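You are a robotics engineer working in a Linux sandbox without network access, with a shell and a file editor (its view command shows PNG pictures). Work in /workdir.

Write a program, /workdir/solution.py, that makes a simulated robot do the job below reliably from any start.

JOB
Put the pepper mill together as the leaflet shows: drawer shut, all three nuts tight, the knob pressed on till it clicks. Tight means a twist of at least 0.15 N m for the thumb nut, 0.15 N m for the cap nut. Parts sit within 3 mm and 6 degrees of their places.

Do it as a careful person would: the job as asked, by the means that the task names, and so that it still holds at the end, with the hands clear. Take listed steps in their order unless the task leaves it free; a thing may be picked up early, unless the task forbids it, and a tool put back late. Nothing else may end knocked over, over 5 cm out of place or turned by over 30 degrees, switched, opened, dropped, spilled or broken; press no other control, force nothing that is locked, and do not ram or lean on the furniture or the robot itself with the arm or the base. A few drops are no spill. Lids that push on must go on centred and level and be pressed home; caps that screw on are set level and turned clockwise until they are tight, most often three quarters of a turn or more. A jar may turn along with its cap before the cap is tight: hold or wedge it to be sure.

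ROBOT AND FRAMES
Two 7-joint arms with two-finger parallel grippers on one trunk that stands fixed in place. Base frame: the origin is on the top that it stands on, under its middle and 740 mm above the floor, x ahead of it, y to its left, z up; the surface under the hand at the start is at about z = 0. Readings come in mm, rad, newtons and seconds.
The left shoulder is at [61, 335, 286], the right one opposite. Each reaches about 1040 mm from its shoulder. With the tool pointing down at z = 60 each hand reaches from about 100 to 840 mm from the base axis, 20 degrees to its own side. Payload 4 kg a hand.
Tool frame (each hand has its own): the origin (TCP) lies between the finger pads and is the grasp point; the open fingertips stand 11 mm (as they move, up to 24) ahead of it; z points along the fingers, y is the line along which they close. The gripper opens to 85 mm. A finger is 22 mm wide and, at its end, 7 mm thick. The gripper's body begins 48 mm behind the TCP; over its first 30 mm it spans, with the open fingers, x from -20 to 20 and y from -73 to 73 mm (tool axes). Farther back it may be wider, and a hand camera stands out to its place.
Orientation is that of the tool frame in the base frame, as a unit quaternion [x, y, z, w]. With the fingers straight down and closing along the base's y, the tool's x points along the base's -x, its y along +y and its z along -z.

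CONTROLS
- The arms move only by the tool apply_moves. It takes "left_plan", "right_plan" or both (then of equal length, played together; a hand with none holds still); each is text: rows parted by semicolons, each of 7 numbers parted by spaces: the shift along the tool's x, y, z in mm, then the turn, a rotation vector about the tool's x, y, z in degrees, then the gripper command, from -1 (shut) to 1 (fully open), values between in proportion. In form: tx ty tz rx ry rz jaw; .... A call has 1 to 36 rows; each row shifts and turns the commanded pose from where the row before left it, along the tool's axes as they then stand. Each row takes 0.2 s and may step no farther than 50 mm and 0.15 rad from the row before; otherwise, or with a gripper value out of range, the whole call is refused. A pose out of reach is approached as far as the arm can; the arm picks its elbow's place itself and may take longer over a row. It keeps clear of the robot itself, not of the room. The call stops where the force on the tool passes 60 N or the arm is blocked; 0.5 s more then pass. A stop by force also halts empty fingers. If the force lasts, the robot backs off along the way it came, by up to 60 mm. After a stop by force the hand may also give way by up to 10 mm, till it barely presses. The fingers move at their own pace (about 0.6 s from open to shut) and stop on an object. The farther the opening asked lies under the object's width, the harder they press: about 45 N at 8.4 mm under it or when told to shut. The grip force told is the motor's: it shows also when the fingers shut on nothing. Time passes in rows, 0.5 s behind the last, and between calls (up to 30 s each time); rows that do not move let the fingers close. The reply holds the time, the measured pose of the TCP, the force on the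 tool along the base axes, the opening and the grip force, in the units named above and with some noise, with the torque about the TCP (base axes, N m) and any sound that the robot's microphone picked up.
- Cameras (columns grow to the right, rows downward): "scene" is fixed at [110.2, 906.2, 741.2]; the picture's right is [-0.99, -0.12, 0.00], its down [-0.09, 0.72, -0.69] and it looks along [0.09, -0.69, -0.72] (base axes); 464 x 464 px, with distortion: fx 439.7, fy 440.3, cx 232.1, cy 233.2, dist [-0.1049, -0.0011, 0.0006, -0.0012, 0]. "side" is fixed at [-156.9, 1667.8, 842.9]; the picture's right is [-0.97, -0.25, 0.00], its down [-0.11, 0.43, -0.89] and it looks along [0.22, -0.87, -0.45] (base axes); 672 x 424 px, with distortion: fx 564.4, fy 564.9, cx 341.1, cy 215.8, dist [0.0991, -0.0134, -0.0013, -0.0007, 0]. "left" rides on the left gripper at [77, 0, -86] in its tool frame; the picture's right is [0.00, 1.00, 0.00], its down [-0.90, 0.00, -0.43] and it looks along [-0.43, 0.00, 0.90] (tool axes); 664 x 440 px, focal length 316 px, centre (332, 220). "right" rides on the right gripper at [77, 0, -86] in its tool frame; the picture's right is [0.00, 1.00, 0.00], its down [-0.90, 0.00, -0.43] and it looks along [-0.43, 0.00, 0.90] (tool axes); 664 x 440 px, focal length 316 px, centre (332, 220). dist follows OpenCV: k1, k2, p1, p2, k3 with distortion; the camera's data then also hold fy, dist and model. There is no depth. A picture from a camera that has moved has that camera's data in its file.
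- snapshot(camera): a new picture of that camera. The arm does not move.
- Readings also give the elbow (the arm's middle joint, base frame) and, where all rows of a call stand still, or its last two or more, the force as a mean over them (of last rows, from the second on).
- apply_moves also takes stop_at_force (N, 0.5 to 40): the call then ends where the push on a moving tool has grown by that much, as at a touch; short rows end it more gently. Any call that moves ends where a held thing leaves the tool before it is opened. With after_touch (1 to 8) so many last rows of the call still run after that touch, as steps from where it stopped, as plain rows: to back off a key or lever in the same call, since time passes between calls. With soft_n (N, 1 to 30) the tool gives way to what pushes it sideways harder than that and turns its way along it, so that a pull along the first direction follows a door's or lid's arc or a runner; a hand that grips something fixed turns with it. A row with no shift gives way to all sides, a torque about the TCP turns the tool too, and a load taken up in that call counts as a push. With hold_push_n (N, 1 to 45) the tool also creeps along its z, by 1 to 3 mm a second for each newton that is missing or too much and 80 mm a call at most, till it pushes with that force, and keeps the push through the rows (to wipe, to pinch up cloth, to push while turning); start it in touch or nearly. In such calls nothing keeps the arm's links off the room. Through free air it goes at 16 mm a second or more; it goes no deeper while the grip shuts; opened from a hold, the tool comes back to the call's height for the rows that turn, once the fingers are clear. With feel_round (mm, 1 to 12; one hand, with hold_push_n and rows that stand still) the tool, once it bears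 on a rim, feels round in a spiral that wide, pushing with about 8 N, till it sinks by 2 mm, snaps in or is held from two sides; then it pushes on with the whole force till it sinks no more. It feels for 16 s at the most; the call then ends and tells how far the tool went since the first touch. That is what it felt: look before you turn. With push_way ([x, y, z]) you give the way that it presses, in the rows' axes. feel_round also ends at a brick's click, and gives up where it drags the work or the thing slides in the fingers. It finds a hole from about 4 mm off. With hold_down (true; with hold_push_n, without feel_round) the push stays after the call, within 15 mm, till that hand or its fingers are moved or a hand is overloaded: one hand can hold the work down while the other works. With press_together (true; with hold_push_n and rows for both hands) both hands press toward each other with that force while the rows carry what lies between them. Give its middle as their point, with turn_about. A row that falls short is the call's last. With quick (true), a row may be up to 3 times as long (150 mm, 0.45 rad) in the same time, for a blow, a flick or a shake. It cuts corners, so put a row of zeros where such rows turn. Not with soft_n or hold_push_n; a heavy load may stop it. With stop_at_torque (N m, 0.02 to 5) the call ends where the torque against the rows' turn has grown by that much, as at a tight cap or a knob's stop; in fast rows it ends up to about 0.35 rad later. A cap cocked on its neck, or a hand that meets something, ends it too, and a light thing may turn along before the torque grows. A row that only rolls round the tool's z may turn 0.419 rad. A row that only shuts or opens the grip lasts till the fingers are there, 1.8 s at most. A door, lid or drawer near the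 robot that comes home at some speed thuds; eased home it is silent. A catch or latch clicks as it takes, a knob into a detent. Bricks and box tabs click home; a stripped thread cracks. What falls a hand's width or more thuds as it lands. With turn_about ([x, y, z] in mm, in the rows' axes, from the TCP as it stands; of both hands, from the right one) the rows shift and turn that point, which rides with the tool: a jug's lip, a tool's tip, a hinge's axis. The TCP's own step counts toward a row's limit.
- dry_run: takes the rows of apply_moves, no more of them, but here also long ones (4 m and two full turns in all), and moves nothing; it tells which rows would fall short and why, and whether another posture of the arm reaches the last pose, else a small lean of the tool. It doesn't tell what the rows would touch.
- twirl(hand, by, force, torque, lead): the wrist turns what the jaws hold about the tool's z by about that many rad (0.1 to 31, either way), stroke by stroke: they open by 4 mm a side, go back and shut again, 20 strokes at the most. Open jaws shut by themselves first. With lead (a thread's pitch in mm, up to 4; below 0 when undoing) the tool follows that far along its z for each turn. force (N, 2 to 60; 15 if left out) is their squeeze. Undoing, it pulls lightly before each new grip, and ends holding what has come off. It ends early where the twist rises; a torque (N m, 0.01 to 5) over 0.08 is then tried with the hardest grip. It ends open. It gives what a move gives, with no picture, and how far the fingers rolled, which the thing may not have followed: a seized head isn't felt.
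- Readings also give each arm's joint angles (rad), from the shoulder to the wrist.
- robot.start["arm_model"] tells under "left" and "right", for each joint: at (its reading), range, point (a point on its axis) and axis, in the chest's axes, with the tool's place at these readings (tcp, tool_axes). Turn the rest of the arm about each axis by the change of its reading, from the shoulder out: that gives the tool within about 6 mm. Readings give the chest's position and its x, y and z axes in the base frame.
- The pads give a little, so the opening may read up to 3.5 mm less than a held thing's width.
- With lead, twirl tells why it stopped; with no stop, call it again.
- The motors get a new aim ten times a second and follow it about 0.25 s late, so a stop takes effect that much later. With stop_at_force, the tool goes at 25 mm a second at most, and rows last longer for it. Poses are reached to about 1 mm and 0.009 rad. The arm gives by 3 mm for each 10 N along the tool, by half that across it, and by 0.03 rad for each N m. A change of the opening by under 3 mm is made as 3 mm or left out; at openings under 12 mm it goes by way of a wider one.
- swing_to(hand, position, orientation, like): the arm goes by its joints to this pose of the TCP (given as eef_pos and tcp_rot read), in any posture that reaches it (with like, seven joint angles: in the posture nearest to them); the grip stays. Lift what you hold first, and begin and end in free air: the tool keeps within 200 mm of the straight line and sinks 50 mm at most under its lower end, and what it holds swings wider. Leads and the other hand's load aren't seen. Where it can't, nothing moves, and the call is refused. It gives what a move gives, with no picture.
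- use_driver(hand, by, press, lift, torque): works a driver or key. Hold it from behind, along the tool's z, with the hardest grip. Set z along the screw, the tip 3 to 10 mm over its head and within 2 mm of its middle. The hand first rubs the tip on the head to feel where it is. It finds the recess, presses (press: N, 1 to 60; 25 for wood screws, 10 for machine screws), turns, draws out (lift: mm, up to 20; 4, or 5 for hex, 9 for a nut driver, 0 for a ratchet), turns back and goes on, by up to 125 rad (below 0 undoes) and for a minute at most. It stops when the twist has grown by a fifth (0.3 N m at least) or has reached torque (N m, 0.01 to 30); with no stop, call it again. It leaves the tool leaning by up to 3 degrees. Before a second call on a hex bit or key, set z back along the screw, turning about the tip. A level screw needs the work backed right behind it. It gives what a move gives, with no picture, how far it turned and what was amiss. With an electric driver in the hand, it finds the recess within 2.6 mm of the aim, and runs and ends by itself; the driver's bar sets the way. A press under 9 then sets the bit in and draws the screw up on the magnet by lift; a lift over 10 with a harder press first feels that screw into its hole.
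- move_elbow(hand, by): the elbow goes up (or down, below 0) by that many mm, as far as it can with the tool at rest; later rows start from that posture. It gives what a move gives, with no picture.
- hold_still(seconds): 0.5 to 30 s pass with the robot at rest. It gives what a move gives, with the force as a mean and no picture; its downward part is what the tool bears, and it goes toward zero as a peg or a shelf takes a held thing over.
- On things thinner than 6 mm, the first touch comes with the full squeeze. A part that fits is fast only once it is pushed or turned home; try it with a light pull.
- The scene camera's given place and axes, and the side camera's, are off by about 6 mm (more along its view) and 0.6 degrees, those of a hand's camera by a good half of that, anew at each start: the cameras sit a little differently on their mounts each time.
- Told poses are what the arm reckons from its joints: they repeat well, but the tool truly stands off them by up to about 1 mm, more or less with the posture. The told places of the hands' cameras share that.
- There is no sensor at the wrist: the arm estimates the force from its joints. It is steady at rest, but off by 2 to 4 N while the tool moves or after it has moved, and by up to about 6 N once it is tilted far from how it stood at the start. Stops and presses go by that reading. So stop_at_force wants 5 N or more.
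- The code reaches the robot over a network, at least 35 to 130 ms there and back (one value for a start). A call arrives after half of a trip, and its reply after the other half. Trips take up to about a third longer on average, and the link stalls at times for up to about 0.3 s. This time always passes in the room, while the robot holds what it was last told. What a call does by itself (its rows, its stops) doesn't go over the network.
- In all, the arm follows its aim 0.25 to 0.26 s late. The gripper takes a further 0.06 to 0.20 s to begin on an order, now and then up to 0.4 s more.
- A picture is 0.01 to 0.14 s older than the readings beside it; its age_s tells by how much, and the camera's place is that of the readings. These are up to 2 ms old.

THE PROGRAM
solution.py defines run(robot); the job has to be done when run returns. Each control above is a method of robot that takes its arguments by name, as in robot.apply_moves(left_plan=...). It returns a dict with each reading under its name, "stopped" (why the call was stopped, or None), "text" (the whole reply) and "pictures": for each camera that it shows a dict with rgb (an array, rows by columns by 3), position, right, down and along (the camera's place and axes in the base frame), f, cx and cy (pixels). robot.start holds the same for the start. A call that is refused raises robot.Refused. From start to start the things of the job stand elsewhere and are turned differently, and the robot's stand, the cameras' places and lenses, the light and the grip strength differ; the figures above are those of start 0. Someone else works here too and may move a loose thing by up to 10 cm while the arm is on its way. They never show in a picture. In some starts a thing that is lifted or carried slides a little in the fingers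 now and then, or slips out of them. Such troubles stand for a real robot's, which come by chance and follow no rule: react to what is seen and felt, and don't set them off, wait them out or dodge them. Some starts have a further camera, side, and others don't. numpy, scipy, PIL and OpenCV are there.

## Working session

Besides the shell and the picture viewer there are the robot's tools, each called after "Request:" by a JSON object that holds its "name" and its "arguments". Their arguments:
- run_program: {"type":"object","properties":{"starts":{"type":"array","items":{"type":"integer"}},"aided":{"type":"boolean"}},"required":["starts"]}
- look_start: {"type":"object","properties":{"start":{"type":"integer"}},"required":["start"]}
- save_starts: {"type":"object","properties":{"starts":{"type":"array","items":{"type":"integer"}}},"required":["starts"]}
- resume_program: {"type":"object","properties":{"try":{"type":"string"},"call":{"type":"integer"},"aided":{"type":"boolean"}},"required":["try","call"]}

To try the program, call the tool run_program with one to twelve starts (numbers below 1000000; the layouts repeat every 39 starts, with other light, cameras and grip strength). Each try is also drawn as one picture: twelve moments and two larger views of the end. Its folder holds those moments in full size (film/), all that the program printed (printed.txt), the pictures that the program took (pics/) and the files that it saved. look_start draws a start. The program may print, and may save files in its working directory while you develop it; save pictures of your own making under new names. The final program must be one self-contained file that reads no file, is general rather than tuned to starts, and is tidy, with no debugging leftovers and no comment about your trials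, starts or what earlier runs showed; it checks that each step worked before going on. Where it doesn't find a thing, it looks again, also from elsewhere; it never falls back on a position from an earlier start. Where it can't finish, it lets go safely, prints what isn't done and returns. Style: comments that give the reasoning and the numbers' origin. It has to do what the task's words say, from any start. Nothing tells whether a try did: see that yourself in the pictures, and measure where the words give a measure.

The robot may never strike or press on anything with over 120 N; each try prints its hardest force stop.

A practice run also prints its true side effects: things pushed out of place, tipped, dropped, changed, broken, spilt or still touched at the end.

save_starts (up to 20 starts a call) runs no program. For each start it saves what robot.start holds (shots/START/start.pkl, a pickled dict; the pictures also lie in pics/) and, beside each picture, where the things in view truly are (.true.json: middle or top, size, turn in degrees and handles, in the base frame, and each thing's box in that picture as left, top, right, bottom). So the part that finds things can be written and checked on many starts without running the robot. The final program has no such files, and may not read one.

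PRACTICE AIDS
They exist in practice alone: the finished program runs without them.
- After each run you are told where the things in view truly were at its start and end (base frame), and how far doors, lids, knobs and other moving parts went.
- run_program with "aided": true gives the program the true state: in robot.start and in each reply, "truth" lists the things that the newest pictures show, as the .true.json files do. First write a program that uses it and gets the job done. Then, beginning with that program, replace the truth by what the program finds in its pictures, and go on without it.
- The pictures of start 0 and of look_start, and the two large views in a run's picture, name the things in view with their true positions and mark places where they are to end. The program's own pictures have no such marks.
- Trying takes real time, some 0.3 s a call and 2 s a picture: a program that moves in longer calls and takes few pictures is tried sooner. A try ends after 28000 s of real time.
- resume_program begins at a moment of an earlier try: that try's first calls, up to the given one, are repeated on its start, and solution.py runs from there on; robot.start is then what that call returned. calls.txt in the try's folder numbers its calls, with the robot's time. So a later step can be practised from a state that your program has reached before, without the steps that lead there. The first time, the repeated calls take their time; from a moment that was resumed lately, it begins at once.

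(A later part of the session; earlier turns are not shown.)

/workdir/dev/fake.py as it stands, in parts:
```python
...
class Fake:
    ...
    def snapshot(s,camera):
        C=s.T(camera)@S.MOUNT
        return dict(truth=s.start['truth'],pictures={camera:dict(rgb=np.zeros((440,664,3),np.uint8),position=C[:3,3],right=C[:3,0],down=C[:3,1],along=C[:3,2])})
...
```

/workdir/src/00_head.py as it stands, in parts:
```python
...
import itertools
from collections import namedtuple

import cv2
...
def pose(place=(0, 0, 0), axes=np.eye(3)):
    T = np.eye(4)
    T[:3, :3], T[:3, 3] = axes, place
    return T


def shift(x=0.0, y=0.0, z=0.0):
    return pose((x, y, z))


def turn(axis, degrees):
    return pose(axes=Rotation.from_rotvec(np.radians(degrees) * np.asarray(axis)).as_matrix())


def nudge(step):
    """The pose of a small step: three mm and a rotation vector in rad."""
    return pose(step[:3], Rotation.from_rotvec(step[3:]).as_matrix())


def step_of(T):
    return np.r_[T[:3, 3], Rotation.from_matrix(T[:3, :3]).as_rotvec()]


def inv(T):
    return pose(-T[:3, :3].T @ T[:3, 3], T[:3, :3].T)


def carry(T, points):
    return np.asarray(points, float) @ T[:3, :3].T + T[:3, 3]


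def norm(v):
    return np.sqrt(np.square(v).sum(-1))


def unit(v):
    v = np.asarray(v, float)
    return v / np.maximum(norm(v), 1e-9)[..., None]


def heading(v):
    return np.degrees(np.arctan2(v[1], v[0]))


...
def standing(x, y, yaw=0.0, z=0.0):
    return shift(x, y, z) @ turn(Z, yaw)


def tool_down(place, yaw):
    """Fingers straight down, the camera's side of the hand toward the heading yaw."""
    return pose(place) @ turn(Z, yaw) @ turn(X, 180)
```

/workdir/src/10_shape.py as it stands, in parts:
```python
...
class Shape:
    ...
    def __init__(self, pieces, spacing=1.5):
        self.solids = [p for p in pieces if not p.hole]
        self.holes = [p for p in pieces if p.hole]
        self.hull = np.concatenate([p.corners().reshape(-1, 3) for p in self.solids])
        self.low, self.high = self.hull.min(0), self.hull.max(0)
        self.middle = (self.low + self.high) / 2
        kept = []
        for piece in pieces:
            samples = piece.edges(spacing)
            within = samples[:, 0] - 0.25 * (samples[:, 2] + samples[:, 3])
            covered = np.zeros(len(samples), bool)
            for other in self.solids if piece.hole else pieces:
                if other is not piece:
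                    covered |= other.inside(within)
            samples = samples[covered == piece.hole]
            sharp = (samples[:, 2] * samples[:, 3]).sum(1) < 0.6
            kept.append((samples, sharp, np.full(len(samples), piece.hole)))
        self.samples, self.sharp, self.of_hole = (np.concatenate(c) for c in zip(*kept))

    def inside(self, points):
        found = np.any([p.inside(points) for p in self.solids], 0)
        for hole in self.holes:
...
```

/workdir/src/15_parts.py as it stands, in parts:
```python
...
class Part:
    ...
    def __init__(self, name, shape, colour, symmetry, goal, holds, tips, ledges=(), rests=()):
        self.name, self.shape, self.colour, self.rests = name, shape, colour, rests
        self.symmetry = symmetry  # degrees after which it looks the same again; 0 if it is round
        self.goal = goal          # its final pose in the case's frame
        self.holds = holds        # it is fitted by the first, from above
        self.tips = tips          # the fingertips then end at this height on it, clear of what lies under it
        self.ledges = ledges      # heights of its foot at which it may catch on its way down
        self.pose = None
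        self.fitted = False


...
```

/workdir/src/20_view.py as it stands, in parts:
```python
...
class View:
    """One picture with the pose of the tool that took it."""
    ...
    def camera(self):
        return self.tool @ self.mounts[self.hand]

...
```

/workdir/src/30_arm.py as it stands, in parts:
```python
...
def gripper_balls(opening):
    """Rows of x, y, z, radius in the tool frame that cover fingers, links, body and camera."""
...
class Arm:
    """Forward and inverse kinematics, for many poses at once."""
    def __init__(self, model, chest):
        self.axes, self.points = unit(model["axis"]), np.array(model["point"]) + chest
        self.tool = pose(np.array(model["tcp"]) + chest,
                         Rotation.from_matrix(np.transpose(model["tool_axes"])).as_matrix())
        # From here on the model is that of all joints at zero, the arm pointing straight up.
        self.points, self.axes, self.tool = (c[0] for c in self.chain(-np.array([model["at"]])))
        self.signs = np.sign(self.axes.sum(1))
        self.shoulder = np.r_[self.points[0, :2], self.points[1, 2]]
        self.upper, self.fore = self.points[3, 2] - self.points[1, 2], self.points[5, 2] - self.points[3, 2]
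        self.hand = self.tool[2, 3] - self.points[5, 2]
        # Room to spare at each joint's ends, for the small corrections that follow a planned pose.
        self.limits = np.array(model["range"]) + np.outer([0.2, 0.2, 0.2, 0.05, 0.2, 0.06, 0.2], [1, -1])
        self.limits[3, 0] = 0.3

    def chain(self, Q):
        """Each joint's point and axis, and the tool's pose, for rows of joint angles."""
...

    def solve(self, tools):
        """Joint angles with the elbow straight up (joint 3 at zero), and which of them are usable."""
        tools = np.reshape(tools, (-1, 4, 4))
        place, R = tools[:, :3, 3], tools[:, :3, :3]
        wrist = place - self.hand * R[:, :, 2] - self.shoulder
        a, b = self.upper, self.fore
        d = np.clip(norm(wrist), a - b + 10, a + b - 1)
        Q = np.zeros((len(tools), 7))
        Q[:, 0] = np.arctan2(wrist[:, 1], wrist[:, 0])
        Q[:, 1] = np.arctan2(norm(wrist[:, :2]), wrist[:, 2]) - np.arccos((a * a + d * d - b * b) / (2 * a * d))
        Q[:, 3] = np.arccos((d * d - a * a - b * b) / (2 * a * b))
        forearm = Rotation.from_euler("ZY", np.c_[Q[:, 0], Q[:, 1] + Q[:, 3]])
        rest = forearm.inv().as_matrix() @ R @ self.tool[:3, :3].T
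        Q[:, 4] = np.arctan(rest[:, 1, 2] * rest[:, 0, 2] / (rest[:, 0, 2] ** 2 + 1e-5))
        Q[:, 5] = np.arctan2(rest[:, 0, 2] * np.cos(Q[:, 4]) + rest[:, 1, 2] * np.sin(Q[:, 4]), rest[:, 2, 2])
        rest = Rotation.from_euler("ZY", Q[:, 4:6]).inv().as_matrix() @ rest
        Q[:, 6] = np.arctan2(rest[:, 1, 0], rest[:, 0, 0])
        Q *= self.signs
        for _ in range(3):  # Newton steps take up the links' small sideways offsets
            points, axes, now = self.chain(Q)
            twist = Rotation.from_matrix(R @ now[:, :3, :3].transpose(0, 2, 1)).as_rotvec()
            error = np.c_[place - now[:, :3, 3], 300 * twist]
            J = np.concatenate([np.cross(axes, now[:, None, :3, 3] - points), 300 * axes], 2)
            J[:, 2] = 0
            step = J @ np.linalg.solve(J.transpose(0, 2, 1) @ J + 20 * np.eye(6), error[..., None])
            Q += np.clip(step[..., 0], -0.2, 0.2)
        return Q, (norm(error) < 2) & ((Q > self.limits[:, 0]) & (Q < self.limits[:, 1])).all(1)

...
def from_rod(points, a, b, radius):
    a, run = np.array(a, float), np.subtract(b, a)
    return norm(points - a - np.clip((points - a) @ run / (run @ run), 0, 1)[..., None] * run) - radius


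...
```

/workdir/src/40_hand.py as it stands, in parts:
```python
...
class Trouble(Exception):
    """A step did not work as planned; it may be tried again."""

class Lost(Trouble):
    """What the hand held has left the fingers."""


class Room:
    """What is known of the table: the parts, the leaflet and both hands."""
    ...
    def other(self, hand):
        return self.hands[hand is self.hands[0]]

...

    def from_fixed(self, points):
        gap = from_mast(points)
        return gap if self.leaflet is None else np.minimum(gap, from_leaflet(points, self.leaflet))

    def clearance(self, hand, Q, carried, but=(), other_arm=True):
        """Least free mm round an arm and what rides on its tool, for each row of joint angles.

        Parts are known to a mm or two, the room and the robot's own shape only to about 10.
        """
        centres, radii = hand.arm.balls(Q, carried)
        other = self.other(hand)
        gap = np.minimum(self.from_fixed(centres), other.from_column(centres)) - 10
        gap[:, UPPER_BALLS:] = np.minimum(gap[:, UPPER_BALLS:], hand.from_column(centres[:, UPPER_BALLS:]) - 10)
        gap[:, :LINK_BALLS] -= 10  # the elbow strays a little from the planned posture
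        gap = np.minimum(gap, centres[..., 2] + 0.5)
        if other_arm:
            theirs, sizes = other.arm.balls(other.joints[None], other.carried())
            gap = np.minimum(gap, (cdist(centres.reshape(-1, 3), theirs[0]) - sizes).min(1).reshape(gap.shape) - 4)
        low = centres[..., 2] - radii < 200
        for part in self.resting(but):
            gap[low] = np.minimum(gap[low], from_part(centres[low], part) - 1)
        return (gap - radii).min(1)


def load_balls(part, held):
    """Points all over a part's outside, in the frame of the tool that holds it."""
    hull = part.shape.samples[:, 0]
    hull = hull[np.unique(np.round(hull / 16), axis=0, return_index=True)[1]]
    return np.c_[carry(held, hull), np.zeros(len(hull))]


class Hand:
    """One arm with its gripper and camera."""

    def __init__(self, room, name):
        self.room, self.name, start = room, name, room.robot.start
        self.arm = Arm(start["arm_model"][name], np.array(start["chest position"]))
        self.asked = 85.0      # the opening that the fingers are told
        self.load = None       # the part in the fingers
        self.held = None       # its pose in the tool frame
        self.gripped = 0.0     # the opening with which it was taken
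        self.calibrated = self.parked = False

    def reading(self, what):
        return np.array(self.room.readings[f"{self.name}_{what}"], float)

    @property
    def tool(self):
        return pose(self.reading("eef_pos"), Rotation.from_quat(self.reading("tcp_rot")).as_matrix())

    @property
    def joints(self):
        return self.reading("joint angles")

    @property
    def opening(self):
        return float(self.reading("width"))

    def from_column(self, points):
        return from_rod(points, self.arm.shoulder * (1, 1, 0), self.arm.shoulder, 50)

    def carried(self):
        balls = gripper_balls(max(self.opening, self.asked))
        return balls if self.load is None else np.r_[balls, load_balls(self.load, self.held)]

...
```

```bash
cd /workdir && python3 - <<'EOF'
s=open('src/00_head.py').read()
s=s.replace('from collections import namedtuple','from collections import namedtuple\nfrom contextlib import contextmanager')
s=s.replace('''def tool_down(place, yaw):
    """Fingers straight down, the camera's side of the hand toward the heading yaw."""
    return pose(place) @ turn(Z, yaw) @ turn(X, 180)
''','''def yaw_of(T):
    return heading(T[:3, 0])


def tool_down(place, yaw, tilt=0.0):
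    """Fingers down, the camera's side of the hand toward the heading yaw; a tilt swings them that way."""
    return pose(place) @ turn(Z, yaw) @ turn(X, 180) @ turn(Y, tilt)
''')
open('src/00_head.py','w').write(s)
s=open('src/40_hand.py').read()
s=s[:s.index('def load_balls')]
s=s.replace('''class Lost(Trouble):
    """What the hand held has left the fingers."""


''','')
s=s.replace('''    def from_fixed(self, points):''','''    @contextmanager
    def supposing(self, poses):
        """For planning: the parts stand at these poses for a while (None: they are gone)."""
        real = {part: part.pose for part in poses}
        try:
            for part, T in poses.items():
                part.pose = T
            yield
        finally:
            for part, T in real.items():
                part.pose = T

    def from_fixed(self, points):''')
s=s.replace('''    def clearance(self''','''    def from_furniture(self, points):
        return np.min([self.from_fixed(points)] + [hand.from_column(points) for hand in self.hands], 0)

    def clearance(self''')
s+='''def load_balls(part, held):
    """Points all over a part's outside, in the frame of the tool that holds it."""
    return np.c_[carry(held, part.shape.sparse), np.zeros(len(part.shape.sparse))]


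class Hand:
    """One arm with its gripper and camera."""

    def __init__(self, room, name):
        self.room, self.name, start = room, name, room.robot.start
        self.arm = Arm(start["arm_model"][name], np.array(start["chest position"]))
        # Rows go on from the commanded pose. The joints stick within 0.7 mm of it, so
        # correcting from the measured pose would only add that error a second time.
        self.aim = self.tool
        self.asked = 85.0      # the opening that the fingers are told
        self.load = None       # the part in the fingers
        self.held = None       # its pose in the tool frame
        self.gripped = 0.0     # the opening with which it was taken
        self.way_out = None    # the pose in free air from which it went in among things
        self.stays = False     # parked, or holding the work: the other hand needn't send it away

    def reading(self, what):
        return np.array(self.room.readings[f"{self.name}_{what}"], float)

    @property
    def tool(self):
        return pose(self.reading("eef_pos"), Rotation.from_quat(self.reading("tcp_rot")).as_matrix())

    @property
    def joints(self):
        return self.reading("joint angles")

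    @property
    def opening(self):
        return float(self.reading("width"))

    def from_column(self, points):
        return from_rod(points, self.arm.shoulder * (1, 1, 0), self.arm.shoulder, 50)

    def carried(self):
        balls = gripper_balls(max(self.opening, self.asked))
        return balls if self.load is None else np.r_[balls, load_balls(self.load, self.held)]

    def call(self, control, **arguments):
        try:
            self.room.readings = getattr(self.room.robot, control)(**arguments)
        except self.room.robot.Refused as refusal:
            raise Trouble(f"{control} was refused: {refusal}") from None
        return self.room.readings

    def check_load(self):
        if self.load is not None and self.opening < 0.6 * self.gripped:
            part, self.load = self.load, None
            part.pose, part.lost_at = None, self.tool[:3, 3]
            raise Trouble(f"the {part.name} has slipped out of the {self.name} hand")

    def rows(self, steps, **options):
        """Plays steps (mm and rad in the tool's axes); the reply of the last call made."""
        jaw = np.clip(self.asked / 42.5 - 1, -1, 1)
        text = [" ".join(f"{v:.4f}" for v in (*s[:3], *np.degrees(s[3:]), jaw)) for s in steps]
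        for first in range(0, len(text), 36):
            reply = self.call("apply_moves", **{f"{self.name}_plan": "; ".join(text[first:first + 36])}, **options)
            if reply["stopped"]:
                break
        return reply

    def line(self, goal, pace=25.0, **options):
        """Straight to a pose at pace mm a row; whether it got there without a stop."""
        start, whole = self.aim, step_of(inv(self.aim) @ goal)
        count = int(max(norm(whole[:3]) / pace, norm(whole[3:]) / 0.1)) + 1
        steps = [np.r_[Rotation.from_rotvec(-whole[3:] * i / count).apply(whole[:3]), whole[3:]] / count
                 for i in range(count)]
        stopped = self.rows(steps, **options)["stopped"]
        self.aim = goal
        if stopped:  # the commanded pose stays on the line, as far along as the tool got
            way = whole * (1, 1, 1, 1e4, 1e4, 1e4)
            self.aim = start @ nudge(whole * (step_of(inv(start) @ self.tool) @ way) / (whole @ way + 1e-9))
        self.check_load()
        return not stopped

    def press(self, force, rows):
        """Pushes along the fingers with that force, for so many rows."""
        reply = self.rows([np.zeros(6)] * rows, hold_push_n=force)
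        self.aim = self.aim @ shift(z=(inv(self.aim) @ self.tool)[2, 3])
        return reply

    def fingers(self, opening):
        opening = min(opening, 85.0)
        if opening != self.asked:
            self.asked = opening
            self.rows([np.zeros(6)])

    def look(self):
        self.line(self.aim)  # a row at rest, as the picture is up to 0.14 s older than the readings
        picture = self.room.robot.snapshot(camera=self.name)["pictures"][self.name]
        return View(picture["rgb"], self.name, self.tool, self.opening, self.room.mounts)

    def effort(self, Q, start=None):
        """Seconds to get to each posture: a swing takes 2.9 s for each rad of the joint that goes farthest."""
        return 2.9 * np.abs(Q - (self.joints if start is None else start)).max(-1)

    def route(self, goal):
        """Postures that lead to the goal's, the joints moving evenly between them, clear of everything."""
        start, carried = self.joints, self.carried()
        ends = self.arm.chain(np.array([start, goal]))[2]
        above = [shift(z=z - T[2, 3]) @ T for T in ends for z in (160, 220, 300, 400) if z > T[2, 3] + 5]
        outs = [unit((T[:3, 3] - self.arm.hand * T[:3, 2] - self.arm.shoulder) * (1, 1, 0)) for T in ends]
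        drawn_in = [tool_down(np.r_[(self.arm.shoulder + radius * out)[:2], z], heading(out))
                    for out in outs for radius, z in ((270, 240), (250, 420), (420, 400))]
        Q, usable = self.arm.solve(above + drawn_in)
        Q[len(above):, 6] = np.repeat(np.linspace(start[6], goal[6], 4)[1:3], 3)
        nodes = np.r_[[start, goal], Q[usable]]
        gaps = self.room.clearance(self, nodes, carried)
        queue, done = [(0.0, 0.0, [0])], set()
        while queue:
            _, spent, path = heapq.heappop(queue)
            here = path[-1]
            if here in done:
                continue
            if len(path) > 1:
                a, b = nodes[path[-2]], nodes[here]
                count = int(max(np.abs(b - a)[:6].max() / 0.025, abs(b[6] - a[6]) / 0.12)) + 2
                # 15 mm to spare on the way, or nearly as much as an end of the whole way has.
                wanted = min([15.0] + [gaps[k] - 1 for k in (0, 1) if k in path[-2:]])
                if self.room.clearance(self, np.linspace(a, b, count), carried).min() < wanted:
                    continue
            if here == 1:
                return nodes[path]
            done.add(here)
            for k, node in enumerate(nodes):
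                if k not in done and gaps[k] > min(15.0, *(gaps[:2] - 1)):
                    cost = spent + 0.8 + self.effort(node, nodes[here])
                    heapq.heappush(queue, (cost + self.effort(goal, node), cost, path + [k]))
        raise Trouble(f"no clear way for the {self.name} hand")

    def back_out(self):
        if self.way_out is not None:
            self.line(self.way_out)
            self.way_out = None

    def travel(self, goal):
        """Through free air to a pose of the tool. Swings keep the planned posture; rows would not."""
        self.back_out()
        Q, usable = self.arm.solve(goal)
        if not usable[0]:
            raise Trouble(f"a pose is out of the {self.name} hand's reach")
        path, self.stays = self.route(Q[0]), False
        for a, b in zip(path, path[1:]):
            # Over 1.3 rad an arc would leave the 200 mm within which swing_to keeps to even joint moves.
            for q in np.linspace(a, b, int(max(np.abs(b - a)[:6].max() / 1.3, abs(b[6] - a[6]) / 2.8)) + 2)[1:]:
                T = self.arm.chain(q[None])[2][0]
                stopped = self.call("swing_to", hand=self.name, position=T[:3, 3].tolist(), like=q.tolist(),
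                                    orientation=Rotation.from_matrix(T[:3, :3]).as_quat().tolist())["stopped"]
                self.aim = self.tool if stopped else T
                self.check_load()
                if stopped:
                    raise Trouble(f"the {self.name} hand was stopped on its way: {stopped}")

    def rate(self, tools, carried, but=(), other_arm=False):
        """Postures for poses of the tool, and their clearance: far below zero where out of reach."""
        Q, usable = self.arm.solve(tools, spare=0.04)
        gaps = np.full(len(Q), -999.0)
        if usable.any():
            gaps[usable] = self.room.clearance(self, Q[usable], carried, but, other_arm)
        return Q, gaps

    def outward(self, bearing, radius, z, tilt=0.0):
        """A pose of the tool on a bearing from its shoulder, with the camera outermost."""
        return tool_down(carry(standing(*self.arm.shoulder[:2], bearing), (radius, 0, z)), bearing, tilt)

    def park(self):
        """High up and as far round to its own side as the wall allows, out of the other hand's way."""
        if self.stays:
            return
        bearings = np.sign(self.arm.shoulder[1]) * np.arange(-45, 46, 15)
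        Q, _ = self.arm.solve([self.outward(bearing, 240, 420) for bearing in bearings])
        Q[:, 6] = np.clip(0, self.joints[6] - 1, self.joints[6] + 1)
        clear = self.room.clearance(self, Q, self.carried(), other_arm=False) > 20
        self.travel(self.arm.chain(Q[np.flatnonzero(clear)[-1:] if clear.any() else [0]])[2][0])
        self.stays = True

    def go(self, goal):
        """Travels, with the other hand out of the way; what follows is undone by going back to the goal."""
        self.room.other(self).park()
        self.travel(goal)
        self.way_out = goal
'''
s=s.replace('''        if self.way_out is not None:
            self.line(self.way_out)
            self.way_out = None
''','''        if self.way_out is not None and norm(self.way_out - self.aim[:3, 3]) > 4:
            self.line(pose(self.way_out, self.aim[:3, :3]))
        self.way_out = None
''').replace("        self.way_out = goal\n","        self.way_out = goal[:3, 3]\n").replace('the pose in free air from which','the place in free air from which')
open('src/40_hand.py','w').write(s)
s=open('src/30_arm.py').read()
s=s.replace('def solve(self, tools):','def solve(self, tools, spare=0.0):').replace("((Q > self.limits[:, 0]) & (Q < self.limits[:, 1]))","((Q - spare > self.limits[:, 0]) & (Q + spare < self.limits[:, 1]))").replace("[0.2, 0.2, 0.2, 0.05, 0.2, 0.06, 0.2]","[0.2, 0.2, 0.2, 0.03, 0.2, 0.04, 0.1]")
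open('src/30_arm.py','w').write(s)
s=open('src/10_shape.py').read()
s=s.replace('''for c in zip(*kept))
''','''for c in zip(*kept))
        points = self.samples[:, 0]
        self.sparse = points[np.unique(np.round(points / 14), axis=0, return_index=True)[1]]
''')
open('src/10_shape.py','w').write(s)
s=open('src/15_parts.py').read()
s=s.replace("        self.pose = None\n","        self.pose = self.lost_at = None\n")
open('src/15_parts.py','w').write(s)
EOF
```

```text
(no output)
```

```bash
cd /workdir && ls -la . src dev && wc -l src/*.py dev/*.py
```

```text
.:
total 80
drwxr-xr-x  8 agent agent  4096 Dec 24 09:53 .
drwxr-xr-x 22 root  root   4096 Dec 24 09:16 ..
drwxr-xr-x  2 agent agent  4096 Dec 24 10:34 dev
drwxr-xr-x  2 agent agent  4096 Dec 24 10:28 pics
drwxr-xr-x 15 agent agent  4096 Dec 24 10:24 runs
drwxr-xr-x 42 agent agent  4096 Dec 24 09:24 shots
-rw-r--r--  1 agent agent 44798 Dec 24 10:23 solution.py
drwxr-xr-x  2 agent agent  4096 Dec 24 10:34 src
drwxr-xr-x  3 agent agent  4096 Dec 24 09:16 start0

dev:
total 108
drwxr-xr-x 2 agent agent 4096 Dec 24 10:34 .
drwxr-xr-x 8 agent agent 4096 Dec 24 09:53 ..
-rw-r--r-- 1 agent agent  582 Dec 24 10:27 a3.py
-rw-r--r-- 1 agent agent 2663 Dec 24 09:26 base0.py
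-rw-r--r-- 1 agent agent 1723 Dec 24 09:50 d1.py
-rw-r--r-- 1 agent agent 1610 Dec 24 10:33 d10.py
-rw-r--r-- 1 agent agent 2559 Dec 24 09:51 d2.py
-rw-r--r-- 1 agent agent 2475 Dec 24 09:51 d3.py
-rw-r--r-- 1 agent agent 1731 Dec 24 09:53 d4.py
-rw-r--r-- 1 agent agent 1340 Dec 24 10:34 d5.py
-rw-r--r-- 1 agent agent  731 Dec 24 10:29 d6.py
-rw-r--r-- 1 agent agent  860 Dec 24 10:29 d7.py
-rw-r--r-- 1 agent agent  713 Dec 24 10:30 d8.py
-rw-r--r-- 1 agent agent 1061 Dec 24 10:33 d9.py
-rw-r--r-- 1 agent agent 1785 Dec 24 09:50 dims.py
-rw-r--r-- 1 agent agent 2000 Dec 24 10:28 dims2.py
-rw-r--r-- 1 agent agent 1467 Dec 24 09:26 drawlay.py
-rw-r--r-- 1 agent agent 1987 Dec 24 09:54 fake.py
-rw-r--r-- 1 agent agent 2349 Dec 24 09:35 kin0.py
-rw-r--r-- 1 agent agent  838 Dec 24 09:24 lay.py
-rw-r--r-- 1 agent agent 2805 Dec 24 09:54 logwrap.py
-rw-r--r-- 1 agent agent  724 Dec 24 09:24 mont.py
-rw-r--r-- 1 agent agent 2932 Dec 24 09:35 t1.py
-rw-r--r-- 1 agent agent 5413 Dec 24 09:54 t2.py
-rw-r--r-- 1 agent agent 2233 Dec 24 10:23 t3.py
-rw-r--r-- 1 agent agent 2432 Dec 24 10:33 u.py

src:
total 64
drwxr-xr-x 2 agent agent  4096 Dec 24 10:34 .
drwxr-xr-x 8 agent agent  4096 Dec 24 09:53 ..
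-rw-r--r-- 1 agent agent  1999 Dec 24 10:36 00_head.py
-rw-r--r-- 1 agent agent  6666 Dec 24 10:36 10_shape.py
-rw-r--r-- 1 agent agent  6469 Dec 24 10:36 15_parts.py
-rw-r--r-- 1 agent agent  8402 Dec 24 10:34 20_view.py
-rw-r--r-- 1 agent agent  7322 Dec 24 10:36 30_arm.py
-rw-r--r-- 1 agent agent 12518 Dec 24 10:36 40_hand.py
   83 src/00_head.py
  134 src/10_shape.py
  109 src/15_parts.py
  170 src/20_view.py
  132 src/30_arm.py
  260 src/40_hand.py
    9 dev/a3.py
   53 dev/base0.py
   24 dev/d1.py
   15 dev/d10.py
   36 dev/d2.py
   31 dev/d3.py
   28 dev/d4.py
   17 dev/d5.py
   12 dev/d6.py
   16 dev/d7.py
   12 dev/d8.py
   21 dev/d9.py
   33 dev/dims.py
   29 dev/dims2.py
   20 dev/drawlay.py
   28 dev/fake.py
   38 dev/kin0.py
   13 dev/lay.py
   37 dev/logwrap.py
   13 dev/mont.py
   49 dev/t1.py
   84 dev/t2.py
   41 dev/t3.py
   46 dev/u.py
 1593 total
```

```bash
cd /workdir && cat src/00_head.py src/10_shape.py src/15_parts.py
```

```text
import heapq
import itertools
from collections import namedtuple
from contextlib import contextmanager

import cv2
import numpy as np
from scipy import ndimage
from scipy.spatial.distance import cdist
from scipy.spatial.transform import Rotation

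HANDS = ("left", "right")
X, Y, Z = np.eye(3)


# ----------------------------------------------------------------------------
# Poses: 4 x 4 matrices, in mm and (where given as numbers) degrees
# ----------------------------------------------------------------------------

def pose(place=(0, 0, 0), axes=np.eye(3)):
    T = np.eye(4)
    T[:3, :3], T[:3, 3] = axes, place
    return T


def shift(x=0.0, y=0.0, z=0.0):
    return pose((x, y, z))


def turn(axis, degrees):
    return pose(axes=Rotation.from_rotvec(np.radians(degrees) * np.asarray(axis)).as_matrix())


def nudge(step):
    """The pose of a small step: three mm and a rotation vector in rad."""
    return pose(step[:3], Rotation.from_rotvec(step[3:]).as_matrix())


def step_of(T):
    return np.r_[T[:3, 3], Rotation.from_matrix(T[:3, :3]).as_rotvec()]


def inv(T):
    return pose(-T[:3, :3].T @ T[:3, 3], T[:3, :3].T)


def carry(T, points):
    return np.asarray(points, float) @ T[:3, :3].T + T[:3, 3]


def norm(v):
    return np.sqrt(np.square(v).sum(-1))


def unit(v):
    v = np.asarray(v, float)
    return v / np.maximum(norm(v), 1e-9)[..., None]


def heading(v):
    return np.degrees(np.arctan2(v[1], v[0]))


def wrap(degrees, period=360.0):
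    return (degrees + period / 2) % period - period / 2


def lean(T):
    """Degrees between a pose's z and straight up."""
    return np.degrees(np.arccos(np.clip(T[2, 2], -1, 1)))


def standing(x, y, yaw=0.0, z=0.0):
    return shift(x, y, z) @ turn(Z, yaw)


def yaw_of(T):
    return heading(T[:3, 0])


def tool_down(place, yaw, tilt=0.0):
    """Fingers down, the camera's side of the hand toward the heading yaw; a tilt swings them that way."""
    return pose(place) @ turn(Z, yaw) @ turn(X, 180) @ turn(Y, tilt)


# ----------------------------------------------------------------------------
# Shapes: what the pictures are compared with
# ----------------------------------------------------------------------------

class Piece:
    """A profile of (r, z) corners swept round a rectangle of half sizes a, b.

    With a = b = 0 that is a turned part, with a thin profile a box. The
    profile runs outward along the bottom, up the outside and back in.
    """
    CELL = 0.1  # mm: the raster of the profile, for the inside test

    def __init__(self, profile, a=0.0, b=0.0, at=np.eye(4), hole=False):
        self.profile, self.half = np.array(profile, float), np.array([a, b])
        self.at, self.back, self.hole = at, inv(at), hole
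        self.low = np.array([0.0, self.profile[:, 1].min() - self.CELL])
        cells = np.round((self.profile - self.low) / self.CELL).astype(np.int32)
        self.raster = np.zeros(cells.max(0)[::-1] + 2, np.uint8)
        cv2.fillPoly(self.raster, [cells], 1)

    def inside(self, points):
        p = carry(self.back, points)
        r = norm(np.maximum(np.abs(p[..., :2]) - self.half, 0))
        rows, cols = self.raster.shape
        row = np.clip((p[..., 2] - self.low[1]) / self.CELL + 0.5, 0, rows - 1).astype(int)
        return self.raster[row, np.minimum(r / self.CELL + 0.5, cols - 1).astype(int)] > 0

    def outline(self, count):
        """Points of the rectangle, the outward way at each, and that of the facet after it."""
        if self.half.any():
            per = 2 if self.profile[:, 0].max() < 0.1 else 5
            angles = np.concatenate([np.linspace(k, k + 1, per) for k in range(4)]) * np.pi / 2
            base = np.repeat([[1, 1], [-1, 1], [-1, -1], [1, -1]], per, 0) * self.half
        else:
            angles = np.arange(count) * 2 * np.pi / count
            base = np.zeros((count, 2))
        between = (angles + np.r_[angles[1:], 2 * np.pi]) / 2
        ways = [np.c_[np.cos(a), np.sin(a), 0 * a] for a in (angles, between)]
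        return np.c_[base, 0 * angles], ways[0], ways[1]

    def corners(self, count=12):
        base, out, _ = self.outline(count)
        return carry(self.at, [base + r * out + z * Z for r, z in self.profile])

    def edges(self, spacing):
        """Samples of all facet edges: point, direction and the normals on both sides."""
        count = 4 * int(np.clip(self.profile[:, 0].max() * np.pi / 2 / spacing, 6, 16))
        base, out, facet = self.outline(count)
        rings = [base + r * out + z * Z for r, z in self.profile]
        run = unit(np.roll(self.profile, -1, 0) - self.profile)
        normals = [dz * facet - dr * Z for dr, dz in run]
        lines = []
        for i, (r, _) in enumerate(self.profile):
            ring, above = rings[i], rings[(i + 1) % len(rings)]
            if r > 0:
                lines += zip(ring, np.roll(ring, -1, 0), normals[i - 1], normals[i])
            if abs(run[i, 1]) > 0.01 and max(r, self.profile[(i + 1) % len(rings), 0]) > 0:
                every = 2 if len(ring) == 8 else 1  # a box's corner is one sharp edge
                lines += list(zip(ring, above, np.roll(normals[i], every, 0), normals[i]))[every - 1::every]
        samples, owed = [], 0.0
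        for p, q, n1, n2 in lines:
            owed += norm(q - p) / spacing
            n = max(round(owed), 0)
            owed -= n
            samples += [(p + (q - p) * (k + 0.5) / n, unit(q - p), n1, n2) for k in range(n)]
        samples = np.array(samples) @ self.at[:3, :3].T
        samples[:, 0] += self.at[:3, 3]
        return samples


def box(x0, x1, y0, y1, z0, z1, r=0.0, hole=False):
    """A box, its edges rounded by r."""
    if r:
        arc = [(r * np.sin(a) + 0.01, r - r * np.cos(a)) for a in np.radians([0, 30, 60, 90])]
    else:
        arc = [(0.01, 0)]
    profile = [(0, z0)] + [(d, z0 + h) for d, h in arc] + [(d, z1 - h) for d, h in arc[::-1]] + [(0, z1)]
    return Piece(profile, (x1 - x0) / 2 - r, (y1 - y0) / 2 - r, shift((x0 + x1) / 2, (y0 + y1) / 2), hole)


def rod(r, z0, z1, x=0.0, hole=False):
    return Piece([(0, z0), (r, z0), (r, z1), (0, z1)], at=shift(x), hole=hole)


class Shape:
    """Pieces joined, with holes taken out; z = 0 is where it stands."""

    def __init__(self, pieces, spacing=1.5):
        self.solids = [p for p in pieces if not p.hole]
        self.holes = [p for p in pieces if p.hole]
        self.hull = np.concatenate([p.corners().reshape(-1, 3) for p in self.solids])
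        self.low, self.high = self.hull.min(0), self.hull.max(0)
        self.middle = (self.low + self.high) / 2
        kept = []
        for piece in pieces:
            samples = piece.edges(spacing)
            within = samples[:, 0] - 0.25 * (samples[:, 2] + samples[:, 3])
            covered = np.zeros(len(samples), bool)
            for other in self.solids if piece.hole else pieces:
                if other is not piece:
                    covered |= other.inside(within)
            samples = samples[covered == piece.hole]
            sharp = (samples[:, 2] * samples[:, 3]).sum(1) < 0.6
            kept.append((samples, sharp, np.full(len(samples), piece.hole)))
        self.samples, self.sharp, self.of_hole = (np.concatenate(c) for c in zip(*kept))
        points = self.samples[:, 0]
        self.sparse = points[np.unique(np.round(points / 14), axis=0, return_index=True)[1]]

    def inside(self, points):
        found = np.any([p.inside(points) for p in self.solids], 0)
        for hole in self.holes:
            found &= ~hole.inside(points)
        return found

    def hides(self, points, eye):
        """Whether the shape stands between each point and the eye (all in its own frame)."""
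        way = unit(eye - points) + 1e-9
        t0, t1 = (self.low - points) / way, (self.high - points) / way
        near = np.maximum(np.minimum(t0, t1).max(1), 1.0)
        far = np.minimum(np.maximum(t0, t1).min(1), norm(eye - points))
        hidden = far > near
        t = near[hidden, None] + (far - near)[hidden, None] * np.linspace(0.01, 0.99, 24) ** 1.5
        hidden[hidden] = self.inside(points[hidden, None] + t[..., None] * way[hidden, None]).any(1)
        return hidden

    def seen_edges(self, eye):
        """Points and directions of the outline and the sharp edges that show from the eye."""
        point, along, n1, n2 = self.samples.transpose(1, 0, 2)
        front1, front2 = ((eye - point) * n1).sum(1) > 0, ((eye - point) * n2).sum(1) > 0
        shown = np.where(self.of_hole, self.sharp, (front1 != front2) | (self.sharp & front1))
        shown[shown] = ~self.hides((point + 0.15 * (n1 + n2))[shown], eye)
        return point[shown], along[shown]


# ----------------------------------------------------------------------------
# The mill: its parts as measured in close pictures, their places as the leaflet shows them
# ----------------------------------------------------------------------------

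POST_X, POST_TOP = 46.0, 121.0   # the two threaded posts, in the case's frame
SHAFT_FOOT, SHAFT_TOP = 56.0, 147.0
SQUARE_FOOT, SQUARE_TOP = 127.0, 136.0  # the shaft's 7 mm square, which takes the crank
CRANK_REACH = 68.0               # from the square hole to the knob's pin
RUN_DOWN = 6.0                   # a nut rests this high on its thread's first turn; the pitch is 1 mm


def case_shape():
    posts = [Piece([(0, 68), (7, 68), (7, 71.5), (2.9, 71.5), (2.9, 118.5), (1.8, 120), (0, 120)], at=shift(x))
             for x in (-POST_X, POST_X)]
    seat = Piece([(0, 50), (16, 50), (16, 57), (20.6, 57), (20.6, 68), (0, 68)], hole=True)
    return Shape([box(-62, 62, -62, 62, 0, 8, 2), box(-55, -43, -55, 55, 8, 50.3), box(43, 55, -55, 55, 8, 50.3),
                  box(-44, 44, 43, 55, 8, 50.3), box(-59, 59, -59, 59, 50.3, 68),
                  seat, rod(23.7, 67.6, 68, hole=True)] + posts, 2.5)


def drawer_shape():
    wall = [(0, 0), (3.4, 0), (4.8, 0.6), (5.4, 2), (5.4, 33.2), (5.1, 34.2), (4.4, 34.9), (3.4, 35.2), (2, 35.2),
            (1, 34.9), (0.3, 34.2), (0.11, 33.2), (0.11, 4), (0, 4)]
    knob = [(0, 42), (4.2, 42), (4.2, 51), (8.6, 51), (8.6, 60.5), (7.1, 62), (0, 62)]
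    return Shape([Piece(wall, 36.6, 42.7, shift(0, 13.9)), box(-49, 49, -42, -34.2, 0, 39.6, 2),
                  Piece(knob, at=shift(z=21) @ turn(X, 90))], 2.5)


def shaft_shape():
    """The square is drawn round: it is too small and shiny to be seen, and is felt for instead."""
    return turned((0, 0), (12.5, 0), (13.5, 1), (13.5, 6), (6, 23), (5, 25), (5, 72), (3.9, 72), (3.9, 81),
                  (3, 81), (3, 90), (2, 91), (0, 91))


def bridge_shape():
    return Shape([box(-56.5, 56.5, -10.9, 10.9, 0, 10), rod(5.6, 0, 10, hole=True),
                  rod(3.8, 0, 10, POST_X, hole=True), rod(3.8, 0, 10, -POST_X, hole=True)])


def crank_shape():
    return Shape([box(-11, 11, -11, 11, 0, 9), box(10, CRANK_REACH, -7, 7, 0, 8.9), rod(10, 0, 9, CRANK_REACH),
                  rod(3, 9, 24, CRANK_REACH), box(-3.9, 3.9, -3.9, 3.9, 0, 9, hole=True)], 1.2)


def turned(*profile):
    return Shape([Piece(profile)], 1.2 if max(profile)[0] < 15 else 1.8)


# A place for the fingers: the middle of where they touch, the width there, and the line along which
# they close (None: any line across a turned part).
Hold = namedtuple("Hold", "point width across", defaults=[None])

# A way to lie on the table after a fall: tipped about an own axis by so many degrees. Turned back
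# by the second angle and let go, the part comes to stand, or at least to lie on its side.
Rest = namedtuple("Rest", "axis tipped back")
ON_SIDE, ON_HEAD = Rest(Y, 90, 90), Rest(Y, 180, 90)


class Part:
    """One loose part: what it is like, where it belongs and where it was last seen."""

    def __init__(self, name, shape, colour, symmetry, goal, holds, tips, ledges=(), rests=()):
        self.name, self.shape, self.colour, self.rests = name, shape, colour, rests
        self.symmetry = symmetry  # degrees after which it looks the same again; 0 if it is round
        self.goal = goal          # its final pose in the case's frame
        self.holds = holds        # it is fitted by the first, from above
        self.tips = tips          # the fingertips then end at this height on it, clear of what lies under it
        self.ledges = ledges      # heights of its foot at which it may catch on its way down
        self.pose = self.lost_at = None
        self.fitted = False


def mill_parts():
    """The parts by name, in the leaflet's order."""
    ring = turned((14.4, 0), (19.6, 0), (20, 1), (20, 19), (19.1, 22), (16.6, 22), (14.4, 8))
    hopper = turned((20.7, 0), (24.3, 0), (24.3, 11), (34, 27.6), (35.3, 28), (35.7, 28.8), (35.5, 29.4),
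                    (35.1, 29.8), (34.5, 30), (33.7, 29.6), (33.3, 28.8), (20.5, 12))
    thumb = turned((3.2, 0), (7.5, 0), (7.5, 3), (10.8, 4.6), (10.8, 13), (9.8, 14), (3.2, 14))
    spacer = turned((5.3, 0), (8.8, 0), (8.8, 17), (5.3, 17))
    cap = turned((3.3, 0), (9, 0), (10.9, 2.5), (10.9, 13), (8, 17), (4, 18.7), (0, 19), (0, 13), (3.3, 13))
    knob = turned((3.2, 0), (8, 0), (8, 5), (13, 13), (13, 22), (9, 28), (5, 29.7), (0, 30), (0, 16), (3.2, 16))
    on_shaft = (SHAFT_TOP, SQUARE_TOP, SQUARE_FOOT)
    parts = [
        # The case is held with one finger in the burr's seat and one outside its top, or by a post.
        Part("case", case_shape(), "walnut", 360, np.eye(4),
             [Hold((0, y, 64), 41.8, Y) for y in (38.1, -38.1)] + [Hold((x, 0, 88), 6, X) for x in (46, -46)], 60),
        Part("drawer", drawer_shape(), "oak", 360, shift(0, -20.8, 8),
             [Hold((0, -57.5, 21), 17.2, X)] + [Hold((x, 5, 22), 5.4, X) for x in (39.3, -39.3)], 14),
        Part("ring burr", ring, "steel", 0, shift(z=58), [Hold((0, 0, 11), 40)], 12, [68], [ON_SIDE, ON_HEAD]),
        Part("shaft", shaft_shape(), "steel", 0, shift(z=SHAFT_FOOT), [Hold((0, 0, 48), 10)], 54, [80, 66],
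             [Rest(Y, 97, 97)]),
        Part("hopper", hopper, "brass", 0, shift(z=70), [Hold((0, 0, 28.5), 72), Hold((0, 0, 4), 48.6)], 21, [80],
             [Rest(Y, 68, 68), Rest(Y, 180, 112)]),
        Part("bridge", bridge_shape(), "black", 180, shift(z=100), [Hold((0, 0, 6), 22, Y), Hold((20, 0, 5), 10, Z)],
             2, [*on_shaft, POST_TOP], [Rest(X, 90, 45)]),
        *(Part(f"thumb nut {k}", thumb, "brass", 0, shift(x, 0, 110), [Hold((0, 0, 9), 21.8)], 4.5, [POST_TOP],
               [ON_SIDE, ON_HEAD]) for k, x in ((1, POST_X), (2, -POST_X))),
        Part("spacer", spacer, "blue", 0, shift(z=110), [Hold((0, 0, 8.5), 17.8)], 3, on_shaft, [ON_SIDE]),
        Part("crank", crank_shape(), "red", 360, shift(z=SQUARE_FOOT),
             [Hold((0, 0, 5), 22, Y), Hold((30, 0, 5), 14, Y), Hold((30, 0, 4.5), 9, Z)], 1.8, on_shaft[:2],
             [Rest(X, 90, 45), Rest(-X, 90, 45), Rest(Y, 169, 98)]),
        Part("cap nut", cap, "black", 0, shift(z=SQUARE_TOP), [Hold((0, 0, 8), 21.8)], 4, [SHAFT_TOP],
             [ON_SIDE, ON_HEAD]),
        Part("knob", knob, "walnut", 0, shift(CRANK_REACH, 0, SQUARE_TOP), [Hold((0, 0, 17), 26)], 9, [151],
             [ON_SIDE, ON_HEAD]),
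    ]
    return {part.name: part for part in parts}
```

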